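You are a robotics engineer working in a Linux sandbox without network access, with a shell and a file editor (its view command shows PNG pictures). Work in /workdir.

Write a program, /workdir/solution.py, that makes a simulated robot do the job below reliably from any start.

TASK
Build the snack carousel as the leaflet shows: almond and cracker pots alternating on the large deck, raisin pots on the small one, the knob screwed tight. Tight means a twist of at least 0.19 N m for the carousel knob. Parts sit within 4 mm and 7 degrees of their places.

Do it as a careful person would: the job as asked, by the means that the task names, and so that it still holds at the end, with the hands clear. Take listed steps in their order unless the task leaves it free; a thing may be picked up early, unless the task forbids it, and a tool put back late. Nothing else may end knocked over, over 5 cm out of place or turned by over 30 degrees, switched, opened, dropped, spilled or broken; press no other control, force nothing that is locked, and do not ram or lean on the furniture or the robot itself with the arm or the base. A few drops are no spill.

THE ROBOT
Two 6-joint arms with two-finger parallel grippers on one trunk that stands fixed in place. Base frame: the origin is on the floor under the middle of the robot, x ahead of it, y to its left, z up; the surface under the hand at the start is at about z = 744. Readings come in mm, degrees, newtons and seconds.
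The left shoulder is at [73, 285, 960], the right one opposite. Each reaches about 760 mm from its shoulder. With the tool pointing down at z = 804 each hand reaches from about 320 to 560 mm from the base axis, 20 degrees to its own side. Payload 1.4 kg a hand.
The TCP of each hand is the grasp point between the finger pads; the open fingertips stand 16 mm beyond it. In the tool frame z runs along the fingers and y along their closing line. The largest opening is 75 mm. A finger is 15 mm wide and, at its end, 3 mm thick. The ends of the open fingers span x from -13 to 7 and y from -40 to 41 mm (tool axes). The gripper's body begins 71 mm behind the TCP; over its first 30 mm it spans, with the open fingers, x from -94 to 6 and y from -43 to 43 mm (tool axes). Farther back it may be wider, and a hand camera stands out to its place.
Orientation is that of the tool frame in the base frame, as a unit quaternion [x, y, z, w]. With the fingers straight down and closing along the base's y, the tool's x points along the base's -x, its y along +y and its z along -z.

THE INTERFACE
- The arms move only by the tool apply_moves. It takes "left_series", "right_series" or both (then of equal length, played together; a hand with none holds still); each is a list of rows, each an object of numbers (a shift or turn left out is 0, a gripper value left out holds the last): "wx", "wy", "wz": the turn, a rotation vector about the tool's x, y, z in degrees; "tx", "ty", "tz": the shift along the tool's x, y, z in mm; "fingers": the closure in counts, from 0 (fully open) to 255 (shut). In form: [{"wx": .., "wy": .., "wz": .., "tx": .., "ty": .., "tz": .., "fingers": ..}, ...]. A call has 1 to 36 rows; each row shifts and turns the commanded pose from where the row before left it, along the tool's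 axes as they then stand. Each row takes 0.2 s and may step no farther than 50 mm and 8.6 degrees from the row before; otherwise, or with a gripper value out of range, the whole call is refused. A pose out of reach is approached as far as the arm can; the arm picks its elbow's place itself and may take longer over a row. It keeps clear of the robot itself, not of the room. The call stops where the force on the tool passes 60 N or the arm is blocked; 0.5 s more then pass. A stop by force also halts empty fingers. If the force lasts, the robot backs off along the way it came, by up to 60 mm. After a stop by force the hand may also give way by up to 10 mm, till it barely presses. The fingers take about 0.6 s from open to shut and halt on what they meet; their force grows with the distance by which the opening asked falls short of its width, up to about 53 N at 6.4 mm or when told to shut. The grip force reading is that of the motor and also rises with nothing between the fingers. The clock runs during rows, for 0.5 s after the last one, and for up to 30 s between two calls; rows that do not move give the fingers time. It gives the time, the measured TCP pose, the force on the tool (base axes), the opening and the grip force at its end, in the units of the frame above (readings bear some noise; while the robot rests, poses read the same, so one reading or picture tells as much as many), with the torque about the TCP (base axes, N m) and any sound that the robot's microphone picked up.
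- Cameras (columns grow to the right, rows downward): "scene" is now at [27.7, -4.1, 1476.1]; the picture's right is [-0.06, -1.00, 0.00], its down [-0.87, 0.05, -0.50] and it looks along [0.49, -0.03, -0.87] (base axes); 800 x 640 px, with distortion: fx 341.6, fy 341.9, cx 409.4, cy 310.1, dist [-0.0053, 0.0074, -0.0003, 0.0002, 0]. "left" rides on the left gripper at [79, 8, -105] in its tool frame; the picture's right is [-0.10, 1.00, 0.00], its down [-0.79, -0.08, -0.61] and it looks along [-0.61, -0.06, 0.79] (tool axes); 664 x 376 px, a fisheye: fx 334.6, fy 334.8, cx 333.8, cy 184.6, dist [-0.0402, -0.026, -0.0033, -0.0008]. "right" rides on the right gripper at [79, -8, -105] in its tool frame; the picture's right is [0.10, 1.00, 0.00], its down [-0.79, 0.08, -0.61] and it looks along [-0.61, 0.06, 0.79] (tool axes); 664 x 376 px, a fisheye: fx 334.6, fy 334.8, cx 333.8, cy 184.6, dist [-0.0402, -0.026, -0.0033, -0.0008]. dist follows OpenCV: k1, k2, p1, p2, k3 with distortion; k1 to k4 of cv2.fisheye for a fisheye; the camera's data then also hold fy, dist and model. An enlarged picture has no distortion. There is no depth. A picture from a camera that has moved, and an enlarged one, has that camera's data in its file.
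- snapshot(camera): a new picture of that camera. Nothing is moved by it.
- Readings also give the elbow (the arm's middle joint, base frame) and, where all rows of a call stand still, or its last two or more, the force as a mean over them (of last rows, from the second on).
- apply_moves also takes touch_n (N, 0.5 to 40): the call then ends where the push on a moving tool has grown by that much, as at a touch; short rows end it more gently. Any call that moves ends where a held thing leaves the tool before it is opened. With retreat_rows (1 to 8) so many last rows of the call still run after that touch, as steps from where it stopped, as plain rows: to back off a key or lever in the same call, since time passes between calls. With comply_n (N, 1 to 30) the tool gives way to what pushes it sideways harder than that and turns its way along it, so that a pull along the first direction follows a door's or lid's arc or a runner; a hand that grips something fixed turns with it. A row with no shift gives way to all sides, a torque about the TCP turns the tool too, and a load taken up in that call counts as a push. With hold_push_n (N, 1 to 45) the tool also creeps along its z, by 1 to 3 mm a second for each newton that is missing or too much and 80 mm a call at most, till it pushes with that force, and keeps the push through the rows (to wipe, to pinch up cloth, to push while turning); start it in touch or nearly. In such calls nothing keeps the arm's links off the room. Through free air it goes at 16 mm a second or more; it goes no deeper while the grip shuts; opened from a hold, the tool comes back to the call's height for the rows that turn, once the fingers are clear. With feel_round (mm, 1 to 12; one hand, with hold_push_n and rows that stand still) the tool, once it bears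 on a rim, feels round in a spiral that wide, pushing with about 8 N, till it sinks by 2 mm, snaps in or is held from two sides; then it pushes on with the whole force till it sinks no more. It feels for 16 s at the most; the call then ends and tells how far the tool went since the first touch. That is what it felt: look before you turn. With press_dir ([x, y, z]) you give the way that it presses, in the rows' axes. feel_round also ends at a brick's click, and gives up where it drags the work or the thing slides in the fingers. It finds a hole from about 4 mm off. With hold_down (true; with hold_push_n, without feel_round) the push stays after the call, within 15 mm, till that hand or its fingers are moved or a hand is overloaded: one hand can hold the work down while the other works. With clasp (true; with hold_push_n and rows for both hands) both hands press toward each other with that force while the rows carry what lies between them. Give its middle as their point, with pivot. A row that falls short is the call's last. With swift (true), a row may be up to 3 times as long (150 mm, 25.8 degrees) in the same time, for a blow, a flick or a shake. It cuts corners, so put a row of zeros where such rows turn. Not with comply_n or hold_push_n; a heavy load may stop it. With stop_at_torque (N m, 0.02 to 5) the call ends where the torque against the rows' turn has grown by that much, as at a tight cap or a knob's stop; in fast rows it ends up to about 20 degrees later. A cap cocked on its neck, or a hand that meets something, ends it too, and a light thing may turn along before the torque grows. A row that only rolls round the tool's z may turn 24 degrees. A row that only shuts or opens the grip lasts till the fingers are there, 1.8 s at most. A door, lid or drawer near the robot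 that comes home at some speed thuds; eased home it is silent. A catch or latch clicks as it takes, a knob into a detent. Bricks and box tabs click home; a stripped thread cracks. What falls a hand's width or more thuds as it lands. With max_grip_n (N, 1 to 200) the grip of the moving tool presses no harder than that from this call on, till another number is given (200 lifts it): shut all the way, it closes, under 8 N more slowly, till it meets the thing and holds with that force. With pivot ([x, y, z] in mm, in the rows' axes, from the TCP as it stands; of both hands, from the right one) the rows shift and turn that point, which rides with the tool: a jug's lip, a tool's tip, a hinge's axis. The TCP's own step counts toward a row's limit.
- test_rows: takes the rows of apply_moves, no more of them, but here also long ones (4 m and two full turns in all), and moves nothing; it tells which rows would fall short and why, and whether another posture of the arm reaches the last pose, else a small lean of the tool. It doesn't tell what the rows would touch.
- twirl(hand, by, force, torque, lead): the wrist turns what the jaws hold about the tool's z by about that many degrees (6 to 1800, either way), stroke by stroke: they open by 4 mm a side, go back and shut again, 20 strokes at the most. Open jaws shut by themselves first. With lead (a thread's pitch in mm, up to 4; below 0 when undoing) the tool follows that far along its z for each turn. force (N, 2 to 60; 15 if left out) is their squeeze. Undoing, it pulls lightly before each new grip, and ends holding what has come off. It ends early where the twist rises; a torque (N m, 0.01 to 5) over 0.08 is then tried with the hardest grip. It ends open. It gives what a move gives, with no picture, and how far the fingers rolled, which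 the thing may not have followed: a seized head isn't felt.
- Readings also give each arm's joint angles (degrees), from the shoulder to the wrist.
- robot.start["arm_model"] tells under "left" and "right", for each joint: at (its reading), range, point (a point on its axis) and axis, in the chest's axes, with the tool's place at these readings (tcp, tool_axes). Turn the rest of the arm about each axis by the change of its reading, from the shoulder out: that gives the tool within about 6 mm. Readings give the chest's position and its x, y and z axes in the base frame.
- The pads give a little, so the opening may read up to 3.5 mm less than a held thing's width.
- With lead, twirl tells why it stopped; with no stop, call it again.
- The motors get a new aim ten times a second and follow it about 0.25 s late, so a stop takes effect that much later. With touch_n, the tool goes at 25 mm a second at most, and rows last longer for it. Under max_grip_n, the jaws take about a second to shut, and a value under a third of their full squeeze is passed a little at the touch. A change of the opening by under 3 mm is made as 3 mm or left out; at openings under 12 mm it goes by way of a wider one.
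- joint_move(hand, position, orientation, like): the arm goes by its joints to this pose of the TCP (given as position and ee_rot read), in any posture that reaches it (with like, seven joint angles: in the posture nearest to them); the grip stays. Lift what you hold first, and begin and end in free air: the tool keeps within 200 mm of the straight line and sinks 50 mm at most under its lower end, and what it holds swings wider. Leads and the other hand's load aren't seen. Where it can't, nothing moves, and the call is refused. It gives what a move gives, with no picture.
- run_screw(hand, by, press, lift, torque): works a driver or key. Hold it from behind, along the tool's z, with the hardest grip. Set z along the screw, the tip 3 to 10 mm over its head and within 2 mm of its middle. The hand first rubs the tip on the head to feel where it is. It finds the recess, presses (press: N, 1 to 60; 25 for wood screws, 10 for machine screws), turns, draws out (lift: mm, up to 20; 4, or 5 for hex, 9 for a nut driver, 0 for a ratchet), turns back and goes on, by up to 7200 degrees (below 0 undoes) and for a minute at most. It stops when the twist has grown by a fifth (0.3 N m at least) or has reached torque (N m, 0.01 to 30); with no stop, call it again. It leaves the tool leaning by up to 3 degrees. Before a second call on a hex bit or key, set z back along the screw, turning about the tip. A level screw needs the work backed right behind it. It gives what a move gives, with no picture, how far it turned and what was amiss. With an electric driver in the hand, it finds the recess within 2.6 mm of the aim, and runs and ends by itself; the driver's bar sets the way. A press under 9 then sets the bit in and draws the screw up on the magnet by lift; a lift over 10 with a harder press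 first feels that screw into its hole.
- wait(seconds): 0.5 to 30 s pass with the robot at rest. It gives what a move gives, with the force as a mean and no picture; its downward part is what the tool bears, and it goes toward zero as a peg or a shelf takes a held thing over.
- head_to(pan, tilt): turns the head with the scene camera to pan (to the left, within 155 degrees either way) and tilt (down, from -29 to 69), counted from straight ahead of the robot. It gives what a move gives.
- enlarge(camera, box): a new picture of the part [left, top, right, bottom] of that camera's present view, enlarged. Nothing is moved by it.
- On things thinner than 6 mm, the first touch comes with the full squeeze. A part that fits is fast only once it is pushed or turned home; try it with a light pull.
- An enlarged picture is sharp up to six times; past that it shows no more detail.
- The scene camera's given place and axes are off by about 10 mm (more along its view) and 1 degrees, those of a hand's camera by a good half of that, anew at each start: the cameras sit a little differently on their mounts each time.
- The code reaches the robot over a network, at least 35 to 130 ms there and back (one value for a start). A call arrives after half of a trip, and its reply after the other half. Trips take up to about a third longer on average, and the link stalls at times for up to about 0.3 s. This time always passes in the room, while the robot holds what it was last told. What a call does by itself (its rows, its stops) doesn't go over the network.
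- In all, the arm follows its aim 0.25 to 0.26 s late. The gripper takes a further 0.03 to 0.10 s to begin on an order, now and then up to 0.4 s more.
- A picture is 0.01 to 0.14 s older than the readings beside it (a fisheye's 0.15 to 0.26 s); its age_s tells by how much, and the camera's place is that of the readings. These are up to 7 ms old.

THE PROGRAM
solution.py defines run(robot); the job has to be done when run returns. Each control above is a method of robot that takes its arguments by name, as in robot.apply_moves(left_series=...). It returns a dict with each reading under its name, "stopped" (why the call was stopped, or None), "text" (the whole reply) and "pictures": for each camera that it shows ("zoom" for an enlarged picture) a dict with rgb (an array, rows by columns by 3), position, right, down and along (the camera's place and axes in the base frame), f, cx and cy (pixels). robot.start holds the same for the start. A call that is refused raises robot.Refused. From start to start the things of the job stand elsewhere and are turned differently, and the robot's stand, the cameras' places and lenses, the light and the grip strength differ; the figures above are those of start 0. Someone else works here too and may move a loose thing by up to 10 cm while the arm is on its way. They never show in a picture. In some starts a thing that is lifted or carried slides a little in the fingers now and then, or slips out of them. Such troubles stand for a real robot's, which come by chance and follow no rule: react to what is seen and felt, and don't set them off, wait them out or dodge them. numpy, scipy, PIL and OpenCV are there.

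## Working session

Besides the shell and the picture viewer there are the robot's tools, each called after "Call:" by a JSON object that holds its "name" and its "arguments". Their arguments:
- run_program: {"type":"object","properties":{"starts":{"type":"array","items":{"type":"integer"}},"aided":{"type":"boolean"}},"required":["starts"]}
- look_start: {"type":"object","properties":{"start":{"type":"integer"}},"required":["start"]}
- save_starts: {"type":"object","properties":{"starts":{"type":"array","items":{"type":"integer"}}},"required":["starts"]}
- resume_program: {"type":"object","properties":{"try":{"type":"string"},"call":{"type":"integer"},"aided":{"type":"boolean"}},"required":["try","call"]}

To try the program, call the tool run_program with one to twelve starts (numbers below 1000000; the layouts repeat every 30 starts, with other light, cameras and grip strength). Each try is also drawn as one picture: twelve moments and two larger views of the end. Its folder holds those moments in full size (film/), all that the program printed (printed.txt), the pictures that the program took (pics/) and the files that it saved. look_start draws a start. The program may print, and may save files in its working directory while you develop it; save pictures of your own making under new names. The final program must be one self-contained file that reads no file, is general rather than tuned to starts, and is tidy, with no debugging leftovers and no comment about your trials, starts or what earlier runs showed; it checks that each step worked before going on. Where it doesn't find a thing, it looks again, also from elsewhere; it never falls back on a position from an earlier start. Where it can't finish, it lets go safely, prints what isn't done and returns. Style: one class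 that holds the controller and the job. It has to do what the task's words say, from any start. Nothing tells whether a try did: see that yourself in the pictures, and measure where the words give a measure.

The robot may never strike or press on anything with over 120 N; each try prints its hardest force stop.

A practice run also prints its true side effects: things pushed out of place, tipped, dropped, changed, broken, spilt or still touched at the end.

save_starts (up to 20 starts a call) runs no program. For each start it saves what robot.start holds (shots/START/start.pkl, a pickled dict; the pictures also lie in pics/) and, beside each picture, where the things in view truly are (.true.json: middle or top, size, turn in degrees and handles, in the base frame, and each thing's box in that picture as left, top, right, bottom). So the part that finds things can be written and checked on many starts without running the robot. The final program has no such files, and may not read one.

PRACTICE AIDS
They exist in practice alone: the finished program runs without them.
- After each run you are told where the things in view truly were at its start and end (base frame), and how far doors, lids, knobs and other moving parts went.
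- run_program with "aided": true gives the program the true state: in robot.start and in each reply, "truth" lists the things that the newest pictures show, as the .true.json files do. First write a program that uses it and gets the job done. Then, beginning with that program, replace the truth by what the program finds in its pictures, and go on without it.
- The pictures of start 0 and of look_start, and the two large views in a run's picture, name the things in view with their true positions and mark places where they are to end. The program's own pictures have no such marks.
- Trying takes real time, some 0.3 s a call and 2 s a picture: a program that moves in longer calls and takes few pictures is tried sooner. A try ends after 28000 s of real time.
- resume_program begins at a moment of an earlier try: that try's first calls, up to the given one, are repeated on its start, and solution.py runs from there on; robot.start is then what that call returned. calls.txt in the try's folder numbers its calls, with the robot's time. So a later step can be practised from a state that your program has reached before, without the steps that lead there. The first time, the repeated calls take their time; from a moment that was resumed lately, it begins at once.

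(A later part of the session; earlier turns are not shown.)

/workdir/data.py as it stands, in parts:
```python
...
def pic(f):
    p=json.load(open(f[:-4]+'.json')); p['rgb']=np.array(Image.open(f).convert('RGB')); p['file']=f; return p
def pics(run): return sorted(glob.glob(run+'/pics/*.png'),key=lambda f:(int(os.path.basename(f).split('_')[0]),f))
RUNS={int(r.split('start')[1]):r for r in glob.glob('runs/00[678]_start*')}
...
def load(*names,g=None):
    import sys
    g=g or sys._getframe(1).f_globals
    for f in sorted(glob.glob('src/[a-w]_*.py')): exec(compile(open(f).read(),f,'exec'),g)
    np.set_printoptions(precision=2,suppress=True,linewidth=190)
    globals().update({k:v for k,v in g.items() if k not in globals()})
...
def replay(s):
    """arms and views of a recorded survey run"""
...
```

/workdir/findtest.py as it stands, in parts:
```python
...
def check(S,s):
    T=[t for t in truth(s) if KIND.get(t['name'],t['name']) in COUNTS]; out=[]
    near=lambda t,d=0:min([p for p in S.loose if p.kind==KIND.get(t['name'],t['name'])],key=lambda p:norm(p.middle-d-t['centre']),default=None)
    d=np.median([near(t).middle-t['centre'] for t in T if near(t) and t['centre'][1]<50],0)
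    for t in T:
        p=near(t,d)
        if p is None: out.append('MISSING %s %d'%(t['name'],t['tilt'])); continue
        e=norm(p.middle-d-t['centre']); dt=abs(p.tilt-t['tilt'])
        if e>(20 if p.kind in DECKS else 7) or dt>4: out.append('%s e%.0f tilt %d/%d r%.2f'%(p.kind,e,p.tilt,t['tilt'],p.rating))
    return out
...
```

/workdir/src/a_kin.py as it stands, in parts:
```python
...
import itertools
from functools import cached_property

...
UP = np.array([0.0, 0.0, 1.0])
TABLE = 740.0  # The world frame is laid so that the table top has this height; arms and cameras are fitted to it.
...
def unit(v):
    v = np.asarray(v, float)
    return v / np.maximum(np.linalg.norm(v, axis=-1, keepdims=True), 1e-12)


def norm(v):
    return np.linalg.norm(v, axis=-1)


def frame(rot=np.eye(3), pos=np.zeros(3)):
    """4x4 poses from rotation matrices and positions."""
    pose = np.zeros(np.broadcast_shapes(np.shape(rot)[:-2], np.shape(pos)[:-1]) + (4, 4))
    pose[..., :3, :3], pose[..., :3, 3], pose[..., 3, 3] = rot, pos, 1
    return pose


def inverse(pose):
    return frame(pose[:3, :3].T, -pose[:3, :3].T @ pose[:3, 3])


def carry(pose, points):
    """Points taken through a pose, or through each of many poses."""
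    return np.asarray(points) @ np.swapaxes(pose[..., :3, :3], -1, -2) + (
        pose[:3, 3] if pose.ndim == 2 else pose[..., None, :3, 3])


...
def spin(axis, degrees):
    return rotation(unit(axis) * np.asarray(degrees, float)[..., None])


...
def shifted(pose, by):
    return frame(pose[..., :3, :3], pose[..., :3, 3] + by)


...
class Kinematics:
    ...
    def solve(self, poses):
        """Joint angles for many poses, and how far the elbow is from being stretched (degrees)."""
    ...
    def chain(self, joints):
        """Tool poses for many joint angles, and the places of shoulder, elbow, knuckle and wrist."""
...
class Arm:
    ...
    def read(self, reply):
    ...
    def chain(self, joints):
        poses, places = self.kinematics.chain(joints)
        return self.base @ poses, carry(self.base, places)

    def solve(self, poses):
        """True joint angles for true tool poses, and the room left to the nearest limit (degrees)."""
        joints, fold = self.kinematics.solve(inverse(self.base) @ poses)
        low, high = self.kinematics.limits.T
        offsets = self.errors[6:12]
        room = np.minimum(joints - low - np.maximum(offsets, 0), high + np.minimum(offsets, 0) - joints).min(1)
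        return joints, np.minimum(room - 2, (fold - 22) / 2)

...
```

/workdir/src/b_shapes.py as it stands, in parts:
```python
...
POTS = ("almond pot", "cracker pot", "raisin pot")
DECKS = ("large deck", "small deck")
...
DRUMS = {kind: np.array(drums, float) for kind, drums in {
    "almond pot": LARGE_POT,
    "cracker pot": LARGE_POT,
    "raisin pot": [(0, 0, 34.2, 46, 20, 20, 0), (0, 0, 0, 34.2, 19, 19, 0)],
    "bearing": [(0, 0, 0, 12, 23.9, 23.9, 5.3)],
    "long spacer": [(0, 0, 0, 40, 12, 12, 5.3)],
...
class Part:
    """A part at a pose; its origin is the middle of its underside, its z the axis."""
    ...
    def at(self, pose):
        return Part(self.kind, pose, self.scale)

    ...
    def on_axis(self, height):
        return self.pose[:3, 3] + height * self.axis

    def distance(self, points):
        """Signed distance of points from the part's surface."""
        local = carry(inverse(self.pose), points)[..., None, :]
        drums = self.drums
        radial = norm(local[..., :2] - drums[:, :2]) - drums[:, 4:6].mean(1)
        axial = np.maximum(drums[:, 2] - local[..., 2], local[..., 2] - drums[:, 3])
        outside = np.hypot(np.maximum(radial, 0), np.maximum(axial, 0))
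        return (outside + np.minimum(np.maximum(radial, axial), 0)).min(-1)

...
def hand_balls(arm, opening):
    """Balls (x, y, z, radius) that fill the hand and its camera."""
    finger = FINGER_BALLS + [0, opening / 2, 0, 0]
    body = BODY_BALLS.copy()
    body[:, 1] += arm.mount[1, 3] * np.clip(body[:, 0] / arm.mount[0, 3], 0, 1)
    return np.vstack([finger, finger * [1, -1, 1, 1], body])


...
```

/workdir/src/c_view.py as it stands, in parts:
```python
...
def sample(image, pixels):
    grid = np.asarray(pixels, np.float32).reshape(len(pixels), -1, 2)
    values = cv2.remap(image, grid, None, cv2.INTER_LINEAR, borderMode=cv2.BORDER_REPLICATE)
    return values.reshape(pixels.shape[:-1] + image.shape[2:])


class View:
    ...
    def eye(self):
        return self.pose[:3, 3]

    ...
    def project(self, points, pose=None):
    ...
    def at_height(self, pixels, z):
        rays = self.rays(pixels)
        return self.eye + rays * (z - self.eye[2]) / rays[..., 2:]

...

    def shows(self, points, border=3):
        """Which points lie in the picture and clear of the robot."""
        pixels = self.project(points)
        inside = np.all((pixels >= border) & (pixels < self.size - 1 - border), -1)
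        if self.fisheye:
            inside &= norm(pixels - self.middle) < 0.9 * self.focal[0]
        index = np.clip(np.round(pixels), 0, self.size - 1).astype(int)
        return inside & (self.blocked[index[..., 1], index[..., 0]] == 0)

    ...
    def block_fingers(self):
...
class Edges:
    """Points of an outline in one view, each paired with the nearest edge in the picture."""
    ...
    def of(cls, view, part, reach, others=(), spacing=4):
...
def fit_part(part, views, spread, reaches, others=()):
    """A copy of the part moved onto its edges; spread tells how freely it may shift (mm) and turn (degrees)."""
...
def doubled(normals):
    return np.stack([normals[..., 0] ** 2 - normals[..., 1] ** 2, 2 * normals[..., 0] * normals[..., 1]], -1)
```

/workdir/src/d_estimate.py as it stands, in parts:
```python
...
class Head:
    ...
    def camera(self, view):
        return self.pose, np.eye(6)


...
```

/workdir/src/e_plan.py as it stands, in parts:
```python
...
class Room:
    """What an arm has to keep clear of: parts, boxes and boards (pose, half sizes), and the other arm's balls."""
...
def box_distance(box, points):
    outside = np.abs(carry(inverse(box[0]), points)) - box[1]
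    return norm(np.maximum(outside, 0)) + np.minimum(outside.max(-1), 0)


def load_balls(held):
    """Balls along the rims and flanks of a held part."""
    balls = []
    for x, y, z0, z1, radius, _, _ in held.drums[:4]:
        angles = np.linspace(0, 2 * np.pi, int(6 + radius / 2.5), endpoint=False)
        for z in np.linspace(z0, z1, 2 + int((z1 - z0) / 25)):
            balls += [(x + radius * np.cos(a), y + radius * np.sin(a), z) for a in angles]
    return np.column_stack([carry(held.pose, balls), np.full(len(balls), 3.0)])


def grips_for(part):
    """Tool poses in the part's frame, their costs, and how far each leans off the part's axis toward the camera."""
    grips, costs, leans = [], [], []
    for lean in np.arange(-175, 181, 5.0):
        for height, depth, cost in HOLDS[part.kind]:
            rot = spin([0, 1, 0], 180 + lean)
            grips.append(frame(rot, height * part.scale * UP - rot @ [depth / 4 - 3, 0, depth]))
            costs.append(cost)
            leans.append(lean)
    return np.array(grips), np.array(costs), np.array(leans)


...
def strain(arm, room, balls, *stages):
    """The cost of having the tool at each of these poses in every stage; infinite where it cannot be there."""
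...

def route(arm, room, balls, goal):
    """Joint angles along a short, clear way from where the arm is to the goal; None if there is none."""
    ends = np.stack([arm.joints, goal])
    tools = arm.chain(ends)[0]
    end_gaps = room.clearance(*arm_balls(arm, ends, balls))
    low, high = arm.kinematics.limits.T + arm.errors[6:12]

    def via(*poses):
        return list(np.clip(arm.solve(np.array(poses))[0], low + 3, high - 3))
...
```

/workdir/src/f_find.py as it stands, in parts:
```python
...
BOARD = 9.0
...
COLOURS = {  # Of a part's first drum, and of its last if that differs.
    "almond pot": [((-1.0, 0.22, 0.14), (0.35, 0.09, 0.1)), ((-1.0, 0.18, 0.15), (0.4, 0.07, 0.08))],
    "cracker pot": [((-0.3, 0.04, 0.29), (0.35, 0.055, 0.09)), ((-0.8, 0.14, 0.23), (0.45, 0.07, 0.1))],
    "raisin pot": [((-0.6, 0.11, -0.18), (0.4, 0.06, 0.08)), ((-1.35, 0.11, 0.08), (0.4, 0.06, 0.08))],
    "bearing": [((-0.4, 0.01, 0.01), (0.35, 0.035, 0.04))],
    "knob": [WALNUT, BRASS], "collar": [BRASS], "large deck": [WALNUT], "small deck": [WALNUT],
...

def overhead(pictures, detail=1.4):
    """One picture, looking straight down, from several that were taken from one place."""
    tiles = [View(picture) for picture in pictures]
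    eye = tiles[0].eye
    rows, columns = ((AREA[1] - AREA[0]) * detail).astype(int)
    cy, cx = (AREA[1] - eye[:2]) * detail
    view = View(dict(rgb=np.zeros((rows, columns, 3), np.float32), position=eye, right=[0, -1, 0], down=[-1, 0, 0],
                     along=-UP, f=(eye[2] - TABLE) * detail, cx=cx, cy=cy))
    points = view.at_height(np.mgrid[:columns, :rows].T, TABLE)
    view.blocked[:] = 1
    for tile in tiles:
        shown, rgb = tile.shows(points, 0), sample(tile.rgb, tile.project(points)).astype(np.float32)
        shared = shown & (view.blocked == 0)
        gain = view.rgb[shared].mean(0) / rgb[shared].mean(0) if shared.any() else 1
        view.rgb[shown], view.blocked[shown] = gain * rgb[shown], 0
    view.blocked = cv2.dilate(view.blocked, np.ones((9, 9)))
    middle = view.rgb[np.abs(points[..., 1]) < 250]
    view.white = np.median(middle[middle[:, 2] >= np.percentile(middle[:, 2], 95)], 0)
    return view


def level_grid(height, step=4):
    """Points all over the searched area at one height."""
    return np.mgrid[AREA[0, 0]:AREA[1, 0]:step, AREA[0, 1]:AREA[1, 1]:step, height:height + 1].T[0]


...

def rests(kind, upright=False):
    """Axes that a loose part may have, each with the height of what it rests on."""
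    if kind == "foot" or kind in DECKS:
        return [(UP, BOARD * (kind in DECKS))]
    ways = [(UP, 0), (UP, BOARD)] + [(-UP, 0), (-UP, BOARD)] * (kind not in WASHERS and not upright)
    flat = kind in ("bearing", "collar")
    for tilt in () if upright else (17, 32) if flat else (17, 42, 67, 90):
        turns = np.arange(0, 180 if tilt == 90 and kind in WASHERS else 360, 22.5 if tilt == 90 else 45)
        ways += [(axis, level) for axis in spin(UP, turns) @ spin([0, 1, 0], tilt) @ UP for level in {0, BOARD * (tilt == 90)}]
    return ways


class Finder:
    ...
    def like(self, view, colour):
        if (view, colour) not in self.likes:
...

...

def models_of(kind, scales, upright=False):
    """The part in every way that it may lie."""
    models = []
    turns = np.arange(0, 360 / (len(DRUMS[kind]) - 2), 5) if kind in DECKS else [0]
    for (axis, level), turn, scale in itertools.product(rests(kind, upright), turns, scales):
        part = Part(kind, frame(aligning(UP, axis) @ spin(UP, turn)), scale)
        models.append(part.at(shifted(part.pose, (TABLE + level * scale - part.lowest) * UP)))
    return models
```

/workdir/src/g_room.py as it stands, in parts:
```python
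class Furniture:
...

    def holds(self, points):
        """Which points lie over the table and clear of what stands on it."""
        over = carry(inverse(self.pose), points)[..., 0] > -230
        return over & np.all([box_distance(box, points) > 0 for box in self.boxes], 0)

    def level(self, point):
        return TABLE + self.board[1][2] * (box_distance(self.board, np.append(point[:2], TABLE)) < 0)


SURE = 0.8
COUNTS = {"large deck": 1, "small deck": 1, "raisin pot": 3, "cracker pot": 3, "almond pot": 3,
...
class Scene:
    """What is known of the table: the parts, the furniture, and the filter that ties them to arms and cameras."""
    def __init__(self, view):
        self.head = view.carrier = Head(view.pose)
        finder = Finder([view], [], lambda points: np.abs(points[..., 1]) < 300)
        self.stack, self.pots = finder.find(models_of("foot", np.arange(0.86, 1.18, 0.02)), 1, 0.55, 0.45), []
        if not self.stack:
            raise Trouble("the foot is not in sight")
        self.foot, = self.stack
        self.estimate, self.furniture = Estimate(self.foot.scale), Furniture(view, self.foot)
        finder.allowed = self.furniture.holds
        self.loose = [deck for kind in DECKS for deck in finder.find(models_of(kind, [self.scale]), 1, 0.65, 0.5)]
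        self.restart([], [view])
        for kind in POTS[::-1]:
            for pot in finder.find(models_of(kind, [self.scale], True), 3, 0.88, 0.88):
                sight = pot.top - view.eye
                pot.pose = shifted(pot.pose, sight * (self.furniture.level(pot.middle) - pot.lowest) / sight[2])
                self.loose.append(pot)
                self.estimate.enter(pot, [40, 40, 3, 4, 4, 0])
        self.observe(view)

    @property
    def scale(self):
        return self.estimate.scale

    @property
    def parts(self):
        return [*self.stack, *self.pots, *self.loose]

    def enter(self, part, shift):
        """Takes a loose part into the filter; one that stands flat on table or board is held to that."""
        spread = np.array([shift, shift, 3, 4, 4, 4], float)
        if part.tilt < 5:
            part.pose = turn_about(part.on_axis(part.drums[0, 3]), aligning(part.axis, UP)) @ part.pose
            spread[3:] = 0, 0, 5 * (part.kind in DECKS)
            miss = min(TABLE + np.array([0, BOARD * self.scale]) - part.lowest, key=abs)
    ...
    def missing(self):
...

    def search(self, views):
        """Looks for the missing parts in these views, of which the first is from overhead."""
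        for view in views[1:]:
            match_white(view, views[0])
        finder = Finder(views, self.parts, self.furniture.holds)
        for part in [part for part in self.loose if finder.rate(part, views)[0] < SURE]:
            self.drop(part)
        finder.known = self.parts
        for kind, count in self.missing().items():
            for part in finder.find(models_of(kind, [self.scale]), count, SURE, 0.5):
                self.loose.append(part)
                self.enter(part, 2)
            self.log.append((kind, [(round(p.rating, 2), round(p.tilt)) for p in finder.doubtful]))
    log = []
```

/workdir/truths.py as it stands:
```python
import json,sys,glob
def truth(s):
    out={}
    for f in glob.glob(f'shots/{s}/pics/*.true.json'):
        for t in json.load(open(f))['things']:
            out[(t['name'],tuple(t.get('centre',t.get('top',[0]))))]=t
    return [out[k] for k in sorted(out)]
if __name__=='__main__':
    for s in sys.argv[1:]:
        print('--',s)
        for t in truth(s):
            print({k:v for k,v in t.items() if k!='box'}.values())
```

View /workdir/m.png

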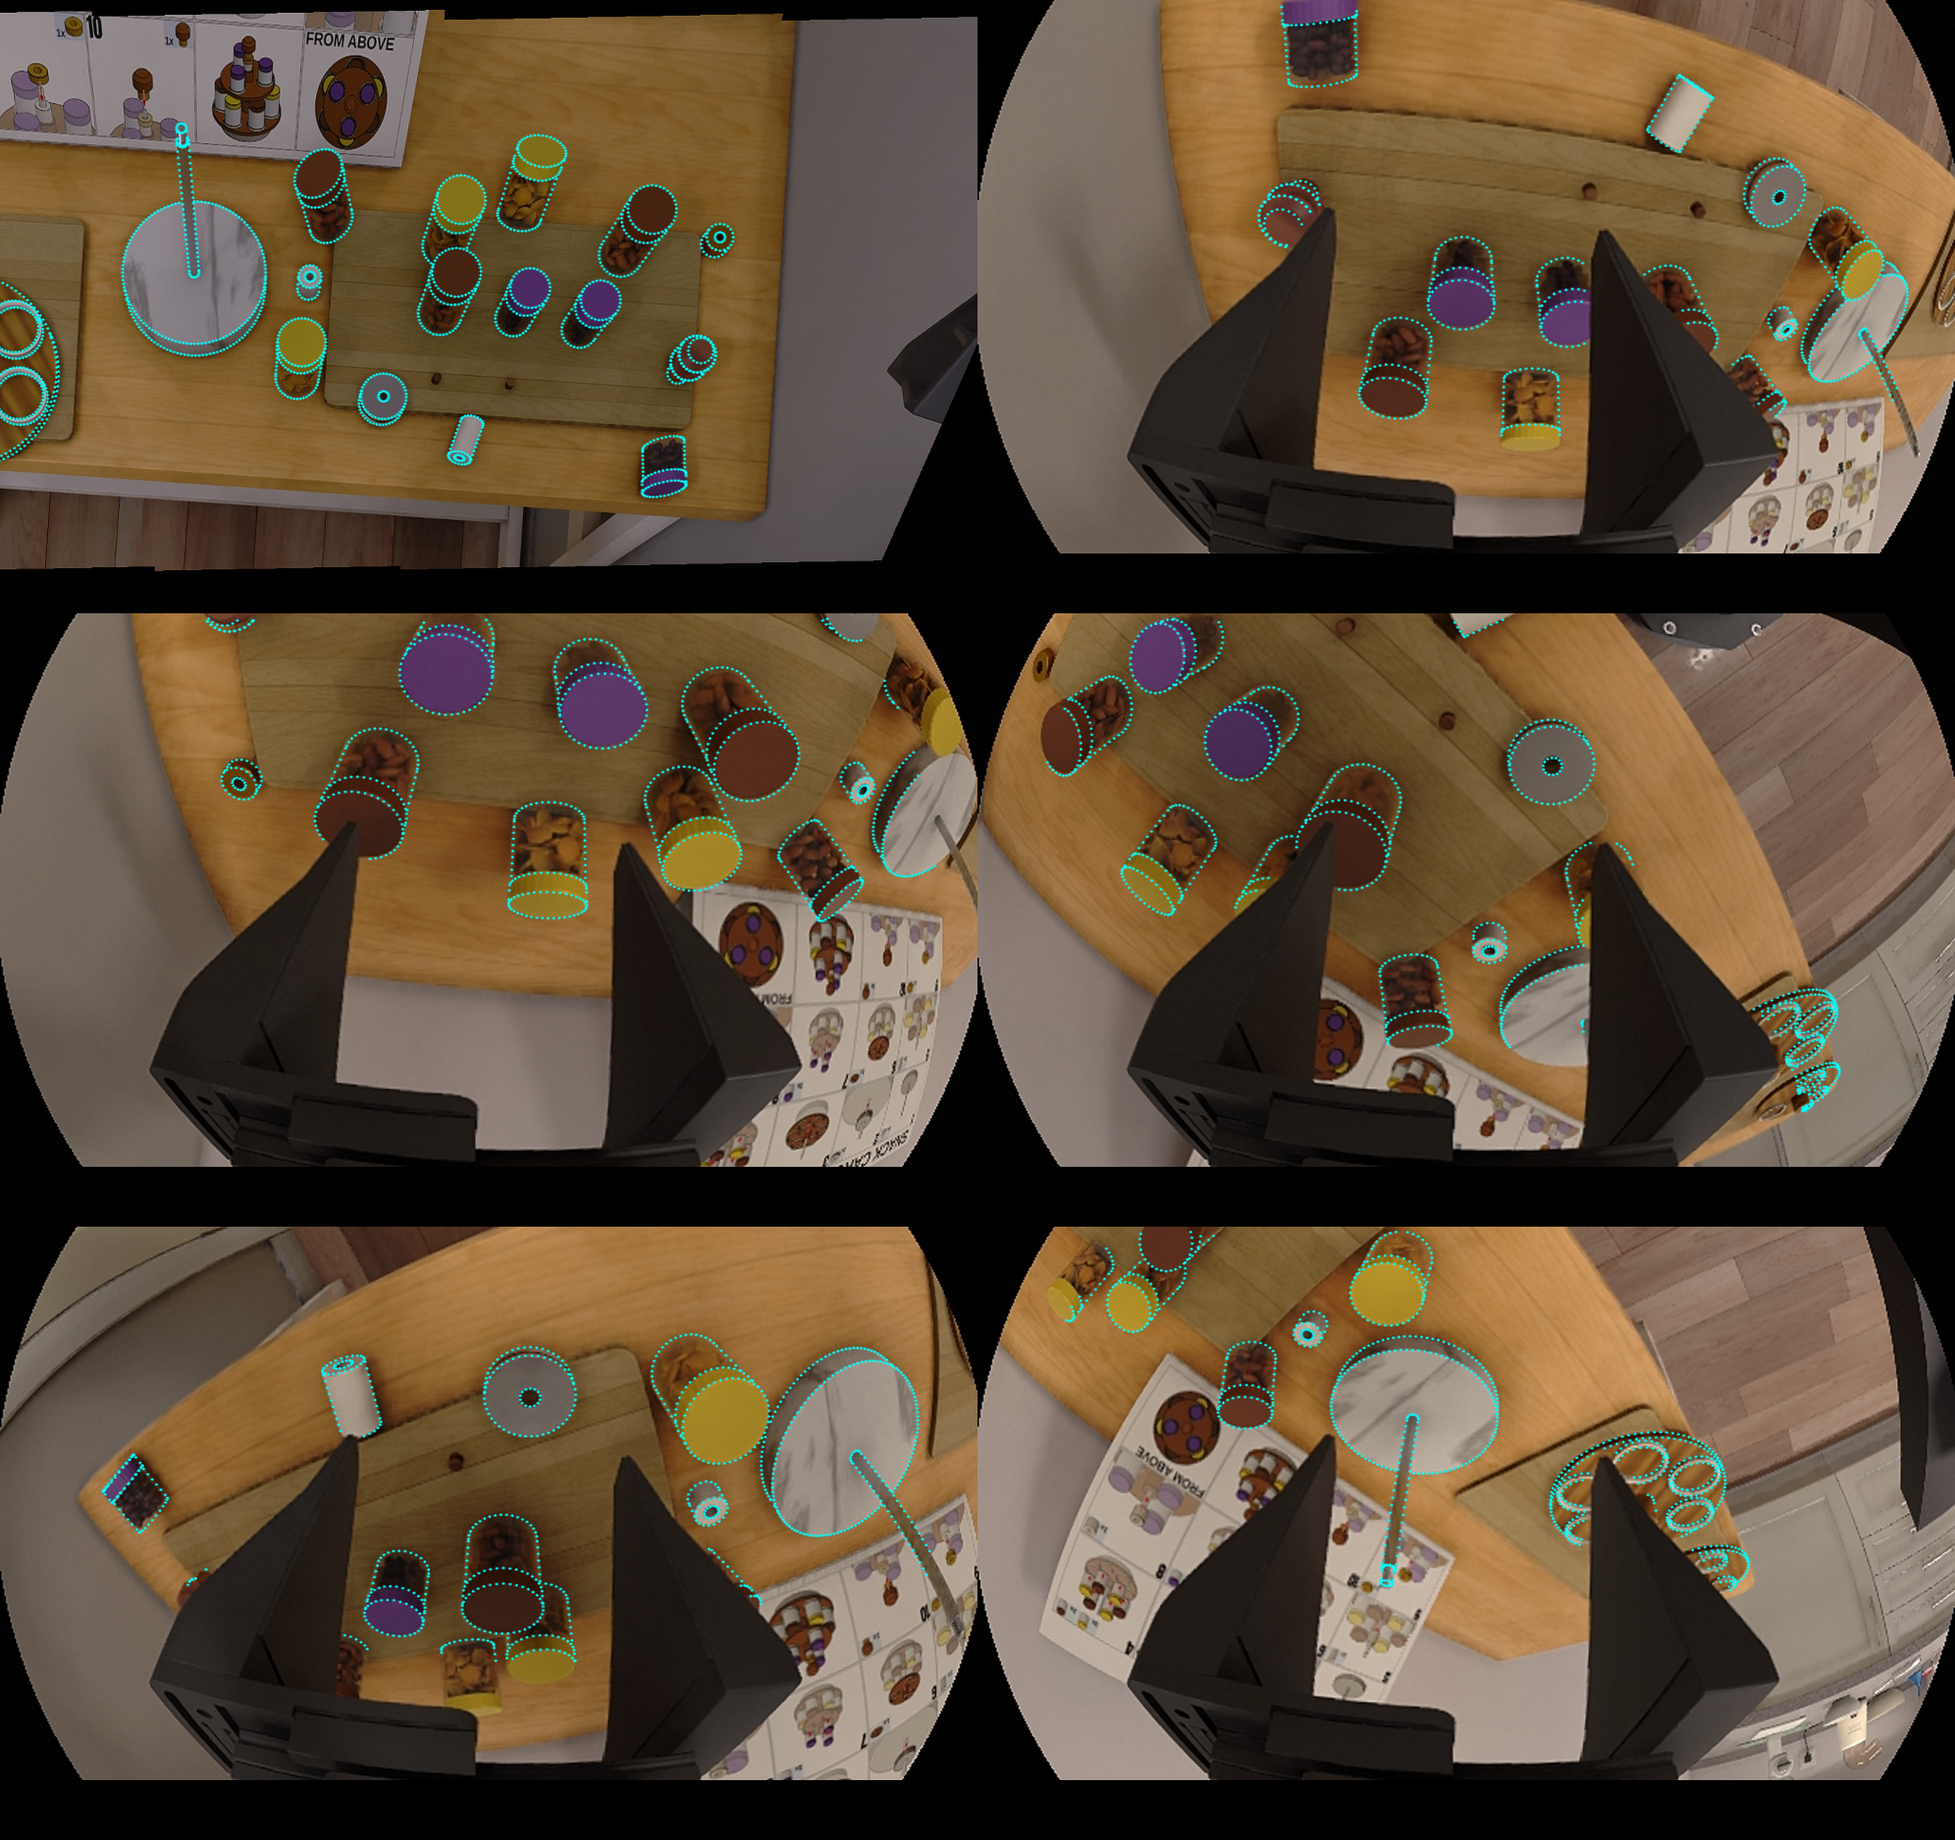

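```bash
cd /workdir && python3 - <<'E'
s=open('/workdir/src/f_find.py').read()
a=s.index('def rests(')
s=s[:a]+'''def models_of(kind, scales, upright=False):
    """The part in every way that it may rest, each with a handicap for how seldom it does so."""
    models = []
    for (tilt, handicap), scale in itertools.product({0: 0}.items() if upright else RESTS.get(kind, {0: 0}).items(), scales):
        flat = tilt % 180 == 0
        turns = np.arange(0, 360 / (len(DRUMS[kind]) - 2), 5) if kind in DECKS else [0] if flat else np.arange(0, 360, 30 if tilt > 60 else 45)
        levels = [BOARD] if kind in DECKS else [0] if kind == "foot" or tilt % 90 else [0, BOARD]
        for turn, level in itertools.product(turns, levels):
            part = Part(kind, frame(spin(UP, turn) @ spin([0, 1, 0], tilt)), scale)
            models.append((part.at(shifted(part.pose, (TABLE + level * scale - part.lowest) * UP)), handicap))
    return models


class Finder:
    """Looks for parts in several views, the first from overhead: colours tell where to try, edges decide."""

    def __init__(self, views, known, chance):
        self.views, self.known, self.chance = views, list(known), chance
        self.grains = {view: cv2.GaussianBlur(view.grain, (0, 0), 2.2) for view in views}
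        self.like = cache(likeness)

    def seeds(self, models):
        """Places at which the colour or the round top of the part's first drum stands out, the best first."""
        model, above = models[0][0], self.views[0]
        points = np.stack([level_grid(height) for height in {8 * round(part.core[2] / 8) for part, _ in models}])
        votes, voters = np.zeros((2, *points.shape[:-1]))
        for view in self.views[::-1]:
            free = np.ones(view.blocked.shape, np.float32)
            for part in self.known:
                for corners in part.rims():
                    cv2.fillConvexPoly(free, cv2.convexHull(view.project(corners).astype(np.int32)), 0)
            pixels = view.project(points)
            weights = view.shows(points) * sample(cv2.erode(free, np.ones((7, 7))), pixels)
            votes += weights * sample(self.like(view, COLOURS[model.kind][0]), pixels)
            voters += weights
        near, wide = (ndimage.gaussian_filter(votes / (voters + 0.5), np.array([0, k, k]) * model.radius / 4) for k in (0.45, 1.2))
        radius = model.radius * above.focal[0] / (above.eye[2] - model.core[2])
        offsets = np.mgrid[-int(radius) - 4:radius + 4, -int(radius) - 4:radius + 4].T
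        circle = np.abs(norm(offsets) - radius) < 2.5
        roundness = sum(cv2.filter2D(above.grain[..., i], -1, doubled(unit(offsets))[..., i] * circle / circle.sum()) for i in (0, 1))
        merit = near - wide + weights * np.sqrt(near) * sample(cv2.dilate(roundness, np.ones((7, 7))), pixels)
        merit *= self.chance(points)
        while True:
            seed = points.reshape(-1, 3)[merit.argmax()]
            yield seed
            merit[norm(np.cross(points - seed, unit(seed - above.eye))) < np.clip(1.3 * model.radius, 20, 60)] = -1

    def rate(self, part, views, shifts=np.zeros((1, 3))):
        """How well edges and colours agree with the part at each of these shifts."""
        total, weight = np.zeros(len(shifts)), 0.3
        for view in views:
            edges = Edges.of(view, part, 0, self.known, 5)
            if len(edges.points) < 6:
                continue
            moves = np.tensordot(shifts, edges.flow, (1, 1))
            grain = sample(self.grains[view] if len(shifts) > 1 else view.grain, edges.pixels + moves)
            agreement = np.average(np.einsum("spk,pk->sp", grain, doubled(edges.normals)), 1, edges.trust)
            drums = part.drums[edges.drums]
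            cores = carry(part.pose, np.column_stack([drums[:, :2], drums[:, 2:4].mean(1)]))
            inner = view.project(0.75 * edges.points + 0.25 * cores) + moves
            first, last = (sample(self.like(view, COLOURS[part.kind][i]), inner) for i in (0, -1))
            total += edges.share_in_view * (agreement + 0.5 * np.where(edges.drums < len(part.drums) - 1, first, last).mean(1))
            weight += edges.share_in_view
        return total / weight

    def fits_in(self, part, shifts=0):
        return np.minimum(self.chance(part.top + shifts), self.chance(part.on_axis(0) + shifts)) > 0

    def best_near(self, seed, models):
        """The rating and the best fit of any of these models whose first drum lies near the seed."""
        above = self.views[0]
        views = sorted((view for view in self.views[1:] if view.shows(seed, 15)), key=lambda view: norm(view.eye - seed))
        views = [above, *views[:4]]
        shifts = np.mgrid[-42:43:3, -42:43:3, :1].reshape(3, -1).T
        shifts = shifts[norm(shifts) < models[0][0].radius + 3]
        tried, fits = [], []
        for model, handicap in models:
            part = model.at(shifted(model.pose, above.at_height(above.project(seed), model.core[2]) - model.core))
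            ratings = self.rate(part, views, shifts) * self.fits_in(part, shifts)
            tried.append((ratings.max() - handicap, part.at(shifted(part.pose, shifts[ratings.argmax()])), handicap))
        for _, part, handicap in sorted(tried, key=lambda entry: -entry[0])[:4]:
            part = fit_part(part, views, [8, 8, 3, 10, 10, 10] if handicap else [8, 8, 1, 0, 0, 10], (5, 3, 2, 2), self.known)
            fits.append((self.rate(part, views)[0] * self.fits_in(part) - handicap, part))
        return max(fits, key=lambda entry: entry[0])

    def find(self, models, count, sure, least):
        """Up to so many parts that look like one of the models."""
        found, fits = [], []

        def accept(bar):
            for rating, part in sorted(fits, key=lambda entry: -entry[0]):
                apart = all(other.distance(part.middle) > 0.3 * min(part.radius, part.height) for other in self.known)
                if rating > bar and apart and len(found) < count:
                    part.rating = rating
                    found.append(part)
                    self.known.append(part)

        for seed in itertools.islice(self.seeds(models), count + 9):
            fits.append(self.best_near(seed, models))
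            accept(sure)
            if len(found) == count:
                break
        accept(least)
        self.fits = fits
        return found


'''
s=s.replace('''

def overhead(''','''POT_RESTS = {0: 0, 17: 0.03, 42: 0.08, 67: 0.08, 90: 0.04, 180: 0.15}
RESTS = {**dict.fromkeys(POTS, POT_RESTS), "knob": {0: 0, 68: 0.08, 180: 0}, "bearing": {0: 0, 17: 0.04},
         "collar": {0: 0, 22: 0.04, 34: 0.04}, "long spacer": {0: 0, 28: 0.08, 90: 0.02}, "short spacer": {0: 0, 28: 0.05, 90: 0.02}}


def overhead(''',1).replace('}\nPOT_RESTS','}\nPOT_RESTS')
open('/workdir/src/f_find.py','w').write(s)
s=open('/workdir/src/a_kin.py').read()
s=s.replace("import cached_property","import cache, cached_property")
open('/workdir/src/a_kin.py','w').write(s)
s=open('/workdir/src/c_view.py').read()
s=s.replace("reshape(len(pixels), -1, 2)","reshape(-1, pixels.shape[-2], 2)")
open('/workdir/src/c_view.py','w').write(s)
s=open('/workdir/src/b_shapes.py').read()
s=s.replace('''    @property
    def top(self):''','''    @property
    def core(self):
        """The middle of its first drum."""
        return self.on_axis(self.drums[0, 2:4].mean())

    @property
    def top(self):''').replace('''    def distance(self''','''    def rims(self):
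        """For each of the main drums, points round its rims and its flank."""
        for x, y, z0, z1, radius, _, _ in self.drums[:2 if self.kind in DECKS else 4]:
            angles = np.linspace(0, 2 * np.pi, int(6 + radius / 2.5), endpoint=False)
            heights = np.linspace(z0, z1, 2 + int((z1 - z0) / 25))
            yield carry(self.pose, [(x + radius * np.cos(a), y + radius * np.sin(a), z) for z in heights for a in angles])

    def distance(self''')
open('/workdir/src/b_shapes.py','w').write(s)
s=open('/workdir/src/e_plan.py').read()
a=s.index('    balls = []\n    for x, y, z0'); b=s.index('def grips_for')
s=s[:a]+'''    return np.pad(np.vstack(list(held.rims())), ((0, 0), (0, 1)), constant_values=3)


'''+s[b:]
open('/workdir/src/e_plan.py','w').write(s)
s=open('/workdir/src/g_room.py').read()
a=s.index('    def holds('); b=s.index('    def level(')
s=s[:a]+'''    def chance(self, points):
        """How readily a part is believed to be at these points: not off the table, less so by the leaflet."""
        over = carry(inverse(self.pose), points)[..., 0] > -230
        gaps = np.array([box_distance(box, points) for box in self.boxes])
        return (over & (gaps.min(0) > 4)) * np.clip(gaps[0] / 60, 0.5, 1)

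'''+s[b:]
s=s.replace("furniture.holds","furniture.chance").replace("finder.allowed","finder.chance").replace("[(round(p.rating, 2), round(p.tilt)) for p in finder.doubtful]","[(r, round(p.tilt)) for r,p in finder.fits]").replace("SURE = 0.8","SURE = 0.87")
s=s.replace("if finder.rate(part, views)[0] < SURE]","if part.kind in POTS]")
open('/workdir/src/g_room.py','w').write(s)
E
export OMP_NUM_THREADS=1 OPENBLAS_NUM_THREADS=1; time python3 findtest.py
```

```text
0 9 ++++++ +++++++ 0.999 14s 8s min (0.89, 'small deck') ['knob e14 tilt 0/0 r1.02']
1 9 ++++++ +++++++ 0.993 15s 8s min (0.87, 'long spacer') []
3 7 ++++++ +++++++ 0.999 20s 13s min (0.72, 'almond pot') ['almond pot e6 tilt 0/17 r0.72', 'collar e13 tilt 0/0 r1.05']
2 6 ++++++ +++++++ 0.997 20s 14s min (0.75, 'raisin pot') ['raisin pot e15 tilt 0/0 r0.75']
4 7 ++++++ +++++++ 0.998 20s 14s min (0.53, 'raisin pot') []
5 6 ++++++ +++++++ 0.995 22s 16s min (0.81, 'knob') ['almond pot e5 tilt 24/19 r0.85']
7 8 ++++++ +++++++ 0.993 18s 12s min (0.76, 'almond pot') []
6 6 ++++++ +++++++ 0.998 24s 15s min (0.61, 'small deck') ['almond pot e11 tilt 0/0 r0.96', 'raisin pot e12 tilt 0/0 r1.13']
8 6 ++++++ +++++++ 0.993 18s 11s min (0.66, 'small deck') ['almond pot e17 tilt 89/90 r0.67']
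9 10 ++++++ +++++++ 0.997 18s 11s min (0.78, 'knob') ['long spacer e2 tilt 85/90 r0.84', 'raisin pot e16 tilt 0/0 r1.13']
10 9 ++++++ +++++++ 0.994 15s 8s min (0.88, 'almond pot') ['almond pot e13 tilt 0/0 r0.96', 'knob e13 tilt 0/0 r1.00']
11 7 ++++++ +++++++ 0.998 17s 10s min (0.57, 'knob') []
12 7 ++++++++ +++++++++ 1.001 20s 13s min (0.78, 'raisin pot') ['almond pot e13 tilt 0/0 r0.95']
13 6 ++++++++ +++++++++ 0.997 19s 12s min (0.79, 'long spacer') []
14 7 ++++++++ +++++++++ 0.997 19s 11s min (0.82, 'long spacer') ['raisin pot e12 tilt 0/0 r1.13']
15 7 ++++++++++++ +++++++++++++ 1.000 26s 18s min (0.79, 'long spacer') []
16 8 ++++++++ +++++++++ 1.003 22s 15s min (0.87, 'almond pot') ['almond pot e13 tilt 0/0 r1.02', 'raisin pot e15 tilt 0/0 r1.15']
18 6 ++++++++ +++++++++ 1.000 24s 17s min (0.67, 'almond pot') ['almond pot e12 tilt 0/0 r1.03', 'almond pot e103 tilt 0/0 r0.96', 'cracker pot e172 tilt 15/90 r1.00']
19 9 ++++++++++++ +++++++++++++ 1.001 20s 12s min (0.87, 'small deck') []
21 8 ++++++++++++ +++++++++++-+ 0.997 19s 11s min (0.74, 'small deck') []
20 6 ++++++++ +++++++++ 0.996 29s 21s min (0.71, 'almond pot') ['almond pot e145 tilt 55/0 r0.71', 'almond pot e11 tilt 55/40 r0.71', 'knob e16 tilt 0/0 r0.94', 'cracker pot e174 tilt 0/90 r0.76']
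22 7 ++++++++ +++++++++ 0.997 19s 11s min (0.88, 'small deck') ['raisin pot e14 tilt 0/0 r1.14', 'raisin pot e13 tilt 0/0 r1.12']
23 8 ++++++++ +++++++++ 1.003 17s 10s min (0.9, 'short spacer') []
25 6 ++++++++ +++++++++ 0.999 17s 10s min (0.88, 'long spacer') []
24 9 ++++++++ +++++++++ 0.997 21s 14s min (0.84, 'knob') ['almond pot e12 tilt 0/0 r0.94', 'raisin pot e14 tilt 0/0 r1.10']
26 7 ++++++++ +++++++++ 1.002 25s 17s min (0.82, 'raisin pot') ['raisin pot e4 tilt 97/90 r0.82', 'raisin pot e16 tilt 0/0 r1.13']
27 6 ++++++++ +++++++++ 1.000 22s 15s min (0.73, 'raisin pot') ['collar e11 tilt 0/0 r0.91', 'raisin pot e13 tilt 95/90 r0.73', 'short spacer e13 tilt 0/0 r0.91']
29 9 ++++++++++++ +++++++++++++ 1.001 20s 12s min (0.87, 'short spacer') ['almond pot e14 tilt 0/0 r0.99', 'collar e14 tilt 0/0 r1.09']
real	4m50.675s
user	9m11.676s
sys	0m4.679s
```

```bash
cd /workdir && export OMP_NUM_THREADS=1 OPENBLAS_NUM_THREADS=1; sed -i "s|out.append('%s e%.0f tilt %d/%d r%.2f'%(p.kind,e,p.tilt,t\['tilt'\],p.rating))|out.append('%s e%s tilt %d/%d r%.2f low%.0f'%(p.kind,(p.middle-d-t['centre']).round().astype(int),p.tilt,t['tilt'],p.rating,p.lowest-TABLE))|" findtest.py; (python3 findtest.py 22 > /tmp/a.txt &  python3 findtest.py 20 >/tmp/b.txt; wait); cat /tmp/a.txt /tmp/b.txt; python3 findtest.py 18
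```

```text
22 7 ++++++++ +++++++++ 0.997 19s 11s min (0.88, 'small deck') ['raisin pot e[ 8 -7 -9] tilt 0/0 r1.14 low0', 'raisin pot e[ 8 -5 -9] tilt 0/0 r1.12 low0']
     raisin pot 1.17/0 1.14/0 1.12/0
     cracker pot 1.12/0 1.07/0 1.10/19
     almond pot 0.99/0 0.92/0 0.56/88 0.71/92 0.94/94
     bearing 1.01/0
     long spacer 0.37/92 0.33/91 0.90/0
     short spacer 1.01/0
     knob 1.02/0
     collar 1.06/0
20 6 ++++++++ +++++++++ 0.996 27s 20s min (0.71, 'almond pot') ['almond pot e[129  67  -1] tilt 55/0 r0.71 low2', 'almond pot e[-11   1   0] tilt 55/40 r0.71 low2', 'knob e[ 12  -4 -10] tilt 0/0 r0.94 low0', 'cracker pot e[-173   -7   16] tilt 0/90 r0.76 low10']
     raisin pot 1.18/0 1.15/0 1.09/0
     cracker pot 1.12/0 1.10/12 0.60/175 0.94/15 0.36/94 0.66/94 0.28/66 0.74/15 0.22/0 0.32/96 0.76/0 0.95/15
     almond pot 1.02/0 0.65/178 0.52/87 0.63/86 0.55/90 0.71/56 0.50/68 0.59/175 0.71/95 0.54/89 0.21/89 0.75/8
     bearing 0.98/0
     long spacer 0.42/94 0.89/0
     short spacer 0.77/91 0.36/89 0.28/103 0.35/100 0.28/86 0.18/31 0.28/87 0.26/79 0.29/30 0.20/90
     knob 0.94/0
     collar 1.00/0
18 6 ++++++++ +++++++++ 1.000 23s 17s min (0.67, 'almond pot') ['almond pot e[ 7 -5 -9] tilt 0/0 r1.03 low0', 'almond pot e[-66 -79   0] tilt 0/0 r0.96 low9', 'cracker pot e[134 108  10] tilt 15/90 r1.00 low-1']
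     raisin pot 1.20/0 0.95/94 0.87/90
     cracker pot 0.99/0 1.00/16 0.76/91 0.42/88 0.78/0 0.74/0 0.55/177 0.20/85 0.26/91 0.12/0 0.32/95 0.24/88
     almond pot 1.03/0 0.96/0 0.67/82 0.61/177 0.47/91 0.64/179 0.27/90 0.39/66 0.56/179 0.67/91 0.39/65 0.23/91
     bearing 1.00/0
     long spacer 0.39/87 0.93/0
     short spacer 0.93/0
     knob 1.03/0
     collar 1.11/0
```

```bash
cd /workdir && python3 - <<'E'
s=open('/workdir/src/f_find.py').read()
s=s.replace('''        views = sorted((view for view in self.views[1:] if view.shows(seed, 15)), key=lambda view: norm(view.eye - seed))
        views = [above, *views[:4]]
''','''        around = seed + np.mgrid[-20:21:20, -20:21:20, -20:21:20].reshape(3, -1).T
        views = [above, *sorted(self.views[1:], key=lambda view: -view.shows(around).mean() / norm(view.eye - seed))[:4]]
''')
s=s.replace('''            total += edges.share_in_view * (agreement + 0.5 * np.where(edges.drums < len(part.drums) - 1, first, last).mean(1))
''','''            colour = np.average(np.where(edges.drums < len(part.drums) - 1, first, last), 1, np.sqrt(edges.trust))
            total += edges.share_in_view * (agreement + 0.5 * colour)
''')
open('/workdir/src/f_find.py','w').write(s)
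s=open('/workdir/src/g_room.py').read()
a=s.index('        for kind, count in self.missing'); b=s.index('    log = []')
s=s[:a]+'''        for least in SURE, 0.5:
            for kind, count in self.missing().items():
                for part in finder.find(models_of(kind, [self.scale]), count, SURE, least):
                    self.loose.append(part)
                    self.enter(part, 2)
                self.log.append((kind, [(r, round(p.tilt)) for r,p in finder.fits]))
'''+s[b:]
open('/workdir/src/g_room.py','w').write(s)
s=open('/workdir/src/c_view.py').read()
s=s.replace('''    def shows(self, points, border=3):
        """Which points lie in the picture and clear of the robot."""
        pixels = self.project(points)''','''    def shows(self, points, border=3, pose=None):
        """Which points lie in the picture and clear of the robot."""
        pixels = self.project(points, pose)''')
open('/workdir/src/c_view.py','w').write(s)
s=open('/workdir/src/e_plan.py').read()
s=s.replace('''def route(''','''def outlooks(arm, room, view, points, count, margin, random):
    """Joint angles, unlike one another, at which a hand's camera with this view shows all the points best."""
    turns = random.uniform([-170, -25, -30], [170, 40, 30], (4000, 3)).T
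    rots = spin(UP, turns[0]) @ spin([0, 1, 0], 180 - turns[1]) @ spin([1, 0, 0], turns[2])
    sights = arm.mount[:3, 3] + random.uniform(200, 420, (len(rots), 1)) * unit([-0.4, 0, 1])
    tools = frame(rots, random.choice(points, len(rots)) - np.einsum("nij,nj->ni", rots, sights))
    tools = tools[strain(arm, room, hand_balls(arm, 75) + [0, 0, 0, margin], tools) < 1.5]
    joints, cameras = arm.solve(tools)[0], tools @ arm.mount
    detail = np.array([view.shows(points, 10, camera) * 250 / norm(points - camera[:3, 3]) for camera in cameras])
    seen, novelty, chosen = np.zeros(len(points)), np.ones(len(tools)), []
    for _ in range(min(count, len(tools))):
        best = np.argmax((1 - np.exp(-detail)) @ np.exp(-seen) * novelty)
        seen += detail[best]
        novelty = np.minimum(novelty, np.sqrt(norm((joints - joints[best]) / [50, 60, 80, 70, 70, 90])))
        chosen.append(joints[best])
    return sorted(chosen, key=lambda angles: angles[5])


def route(''')
open('/workdir/src/e_plan.py','w').write(s)
E
cat > t2.py <<'E'
from data import *; load(); import time,sys
ims=[]
for s in (20,21,27):
    A,V=replay(s); v=overhead([pic(f) for f in pics(RUNS[s])[4:8]]); S=Scene(v); arm=A['right']; u=[u for u in V if u.name=='right' and u.fisheye][0]; u.block_fingers()
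    g=np.mgrid[-190:171:40,-580:61:40,25:26].T[0]; pts=carry(S.furniture.pose,g.reshape(-1,3)); R=Room(S.parts,S.furniture.boxes+[(frame(pos=[60, 0, 875]), np.array([100, 420, 20])),(frame(pos=[500,0,TABLE]),np.array([900,900,70]))],[],(np.array([[0,2000,0.]]),np.array([1.])))
    t=time.time(); J=outlooks(arm,R,u,pts,8,30,np.random.default_rng(0)); print(time.time()-t); print(np.array(J).round().T)
    C=arm.chain(np.array(J))[0]@arm.mount; n=sum(u.shows(pts,10,c)*1 for c in C); print(C[:,2,3]); print('\n'.join(''.join(map(str,r)) for r in n.reshape(g.shape[:2]).T[::-1,::-1]))
E
python3 t2.py
```

```text
0.09305095672607422
[[-10. -26. -10.  14.  -6.  40.  46.  56.]
 [ 32.  11. -34.  12.  12.  -3.  40.  -5.]
 [ 91. 104. 149. 125. 102. 131.  75. 113.]
 [ 44.  77.  30.   5.  51.  23.  67.  66.]
 [ 54.  54.  67.  96.  87. 105. 125. 117.]
 [-61. -59.  -4.  16.  24.  47.  65.  79.]]
[ 910.79 1001.14  946.69  899.88 1017.02  942.27  929.4  1019.41]
78787677776556667
77887778776666776
77878778776757866
67788778766888666
66678888868887665
67778888878876666
56677788888767765
56666766667677665
55666666666566664
55555555555556554
0.13619542121887207
[[-49. -78. -12. -18.   7.  35.  84.  47.]
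 [ 11. -44.   7. -46.  -7. -31. -66.  23.]
 [112. 130. 101. 135. 140. 139. 137.  90.]
 [ 56.  75.  79.  67.  15.  54.  84.  83.]
 [ 57.  74.  85.  91. 105. 101. 109. 111.]
 [-59. -53. -19.   2.   4.  47.  75.  90.]]
[ 953.14 1049.67 1080.01 1034.01  922.71  998.27 1030.37  996.78]
76676666664556687
76677767676566886
77676777686578766
77767777777677767
78777777878677776
67887777888767776
66788878776777766
55677887777666655
44567777766666554
44445665554455333
0.11014509201049805
[[-60. -44.  -1. -11.   8.  26.  -2.  59.]
 [ -4.  32.   8. -10. -40.   9.  42.  27.]
 [128.  82. 101. 141. 140. 122.  61.  89.]
 [ 54.  60.  71.  19.  59.  37.  78.  61.]
 [ 49.  57.  89.  71. 112. 123. 105. 124.]
 [-61. -53. -12.  -9.  20.  41.  58.  81.]]
[ 941.91  951.85 1066.62  922.71 1002.43  924.63 1008.75  948.36]
56656576566666788
66777666666667887
65777767777778887
66678677777788876
66677787878888866
66667777878887666
77667777888887776
67777777787776665
56777777677766655
34555554445665543
```

```bash
cd /workdir && python3 - <<'E'
s=open('/workdir/src/e_plan.py').read()
s=s.replace('''    detail = np.array([view.shows(points, 10, camera) * 250 / norm(points - camera[:3, 3]) for camera in cameras])
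''','''    sights = cameras[:, None, :3, 3] - points
    detail = np.array([view.shows(points, 15, camera) for camera in cameras]) * (300 * sights[..., 2] / norm(sights) ** 2) ** 2
''')
open('/workdir/src/e_plan.py','w').write(s)
E
python3 t2.py | head -36
```

```text
0.08035755157470703
[[  -0.   13.   33.   49.  -15.   26.   50.   -5.]
 [  36.   57.   12.   52.   13.   37.   58.   31.]
 [  82.   47.   93.   40.   89.   73.   43.   78.]
 [  34.   56.   64.   82.   68.   69.   62.   75.]
 [  99.   87.  109.  105.   77.   94.  101.   72.]
 [-114. -111. -101.  -76.   -2.   21.  103.  107.]]
[1046.07  992.76 1133.5  1072.17 1070.34 1009.38  971.18 1072.62]
43235553232333433
43434453334334442
44445554434444442
54555554544554422
55544554445544323
45554443446433333
44433333455544332
34434444455544422
33355434345555422
33334434444344532
0.13189363479614258
[[  21.   39.  -13.  -34.  -14.   14.    5.  -35.]
 [ -26.   32.   30.   17.   54.   21.   40.   19.]
 [ 127.   80.   84.  102.   50.   99.   79.   93.]
 [  64.   73.   57.   73.   80.   69.   50.   61.]
 [ 106.  104.  112.   73.   63.   93.   67.   70.]
 [-113.  -88.  -85.  -28.   20.   24.   99.  109.]]
[1130.01 1047.68 1070.56 1020.47 1013.75 1019.9  1021.86 1096.34]
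45433323232222223
44533333233322244
43453445334443442
44444345454454422
44544423543434342
33554554445443443
33445565545454442
33445666666445532
33446666776555442
13344566555444431
```

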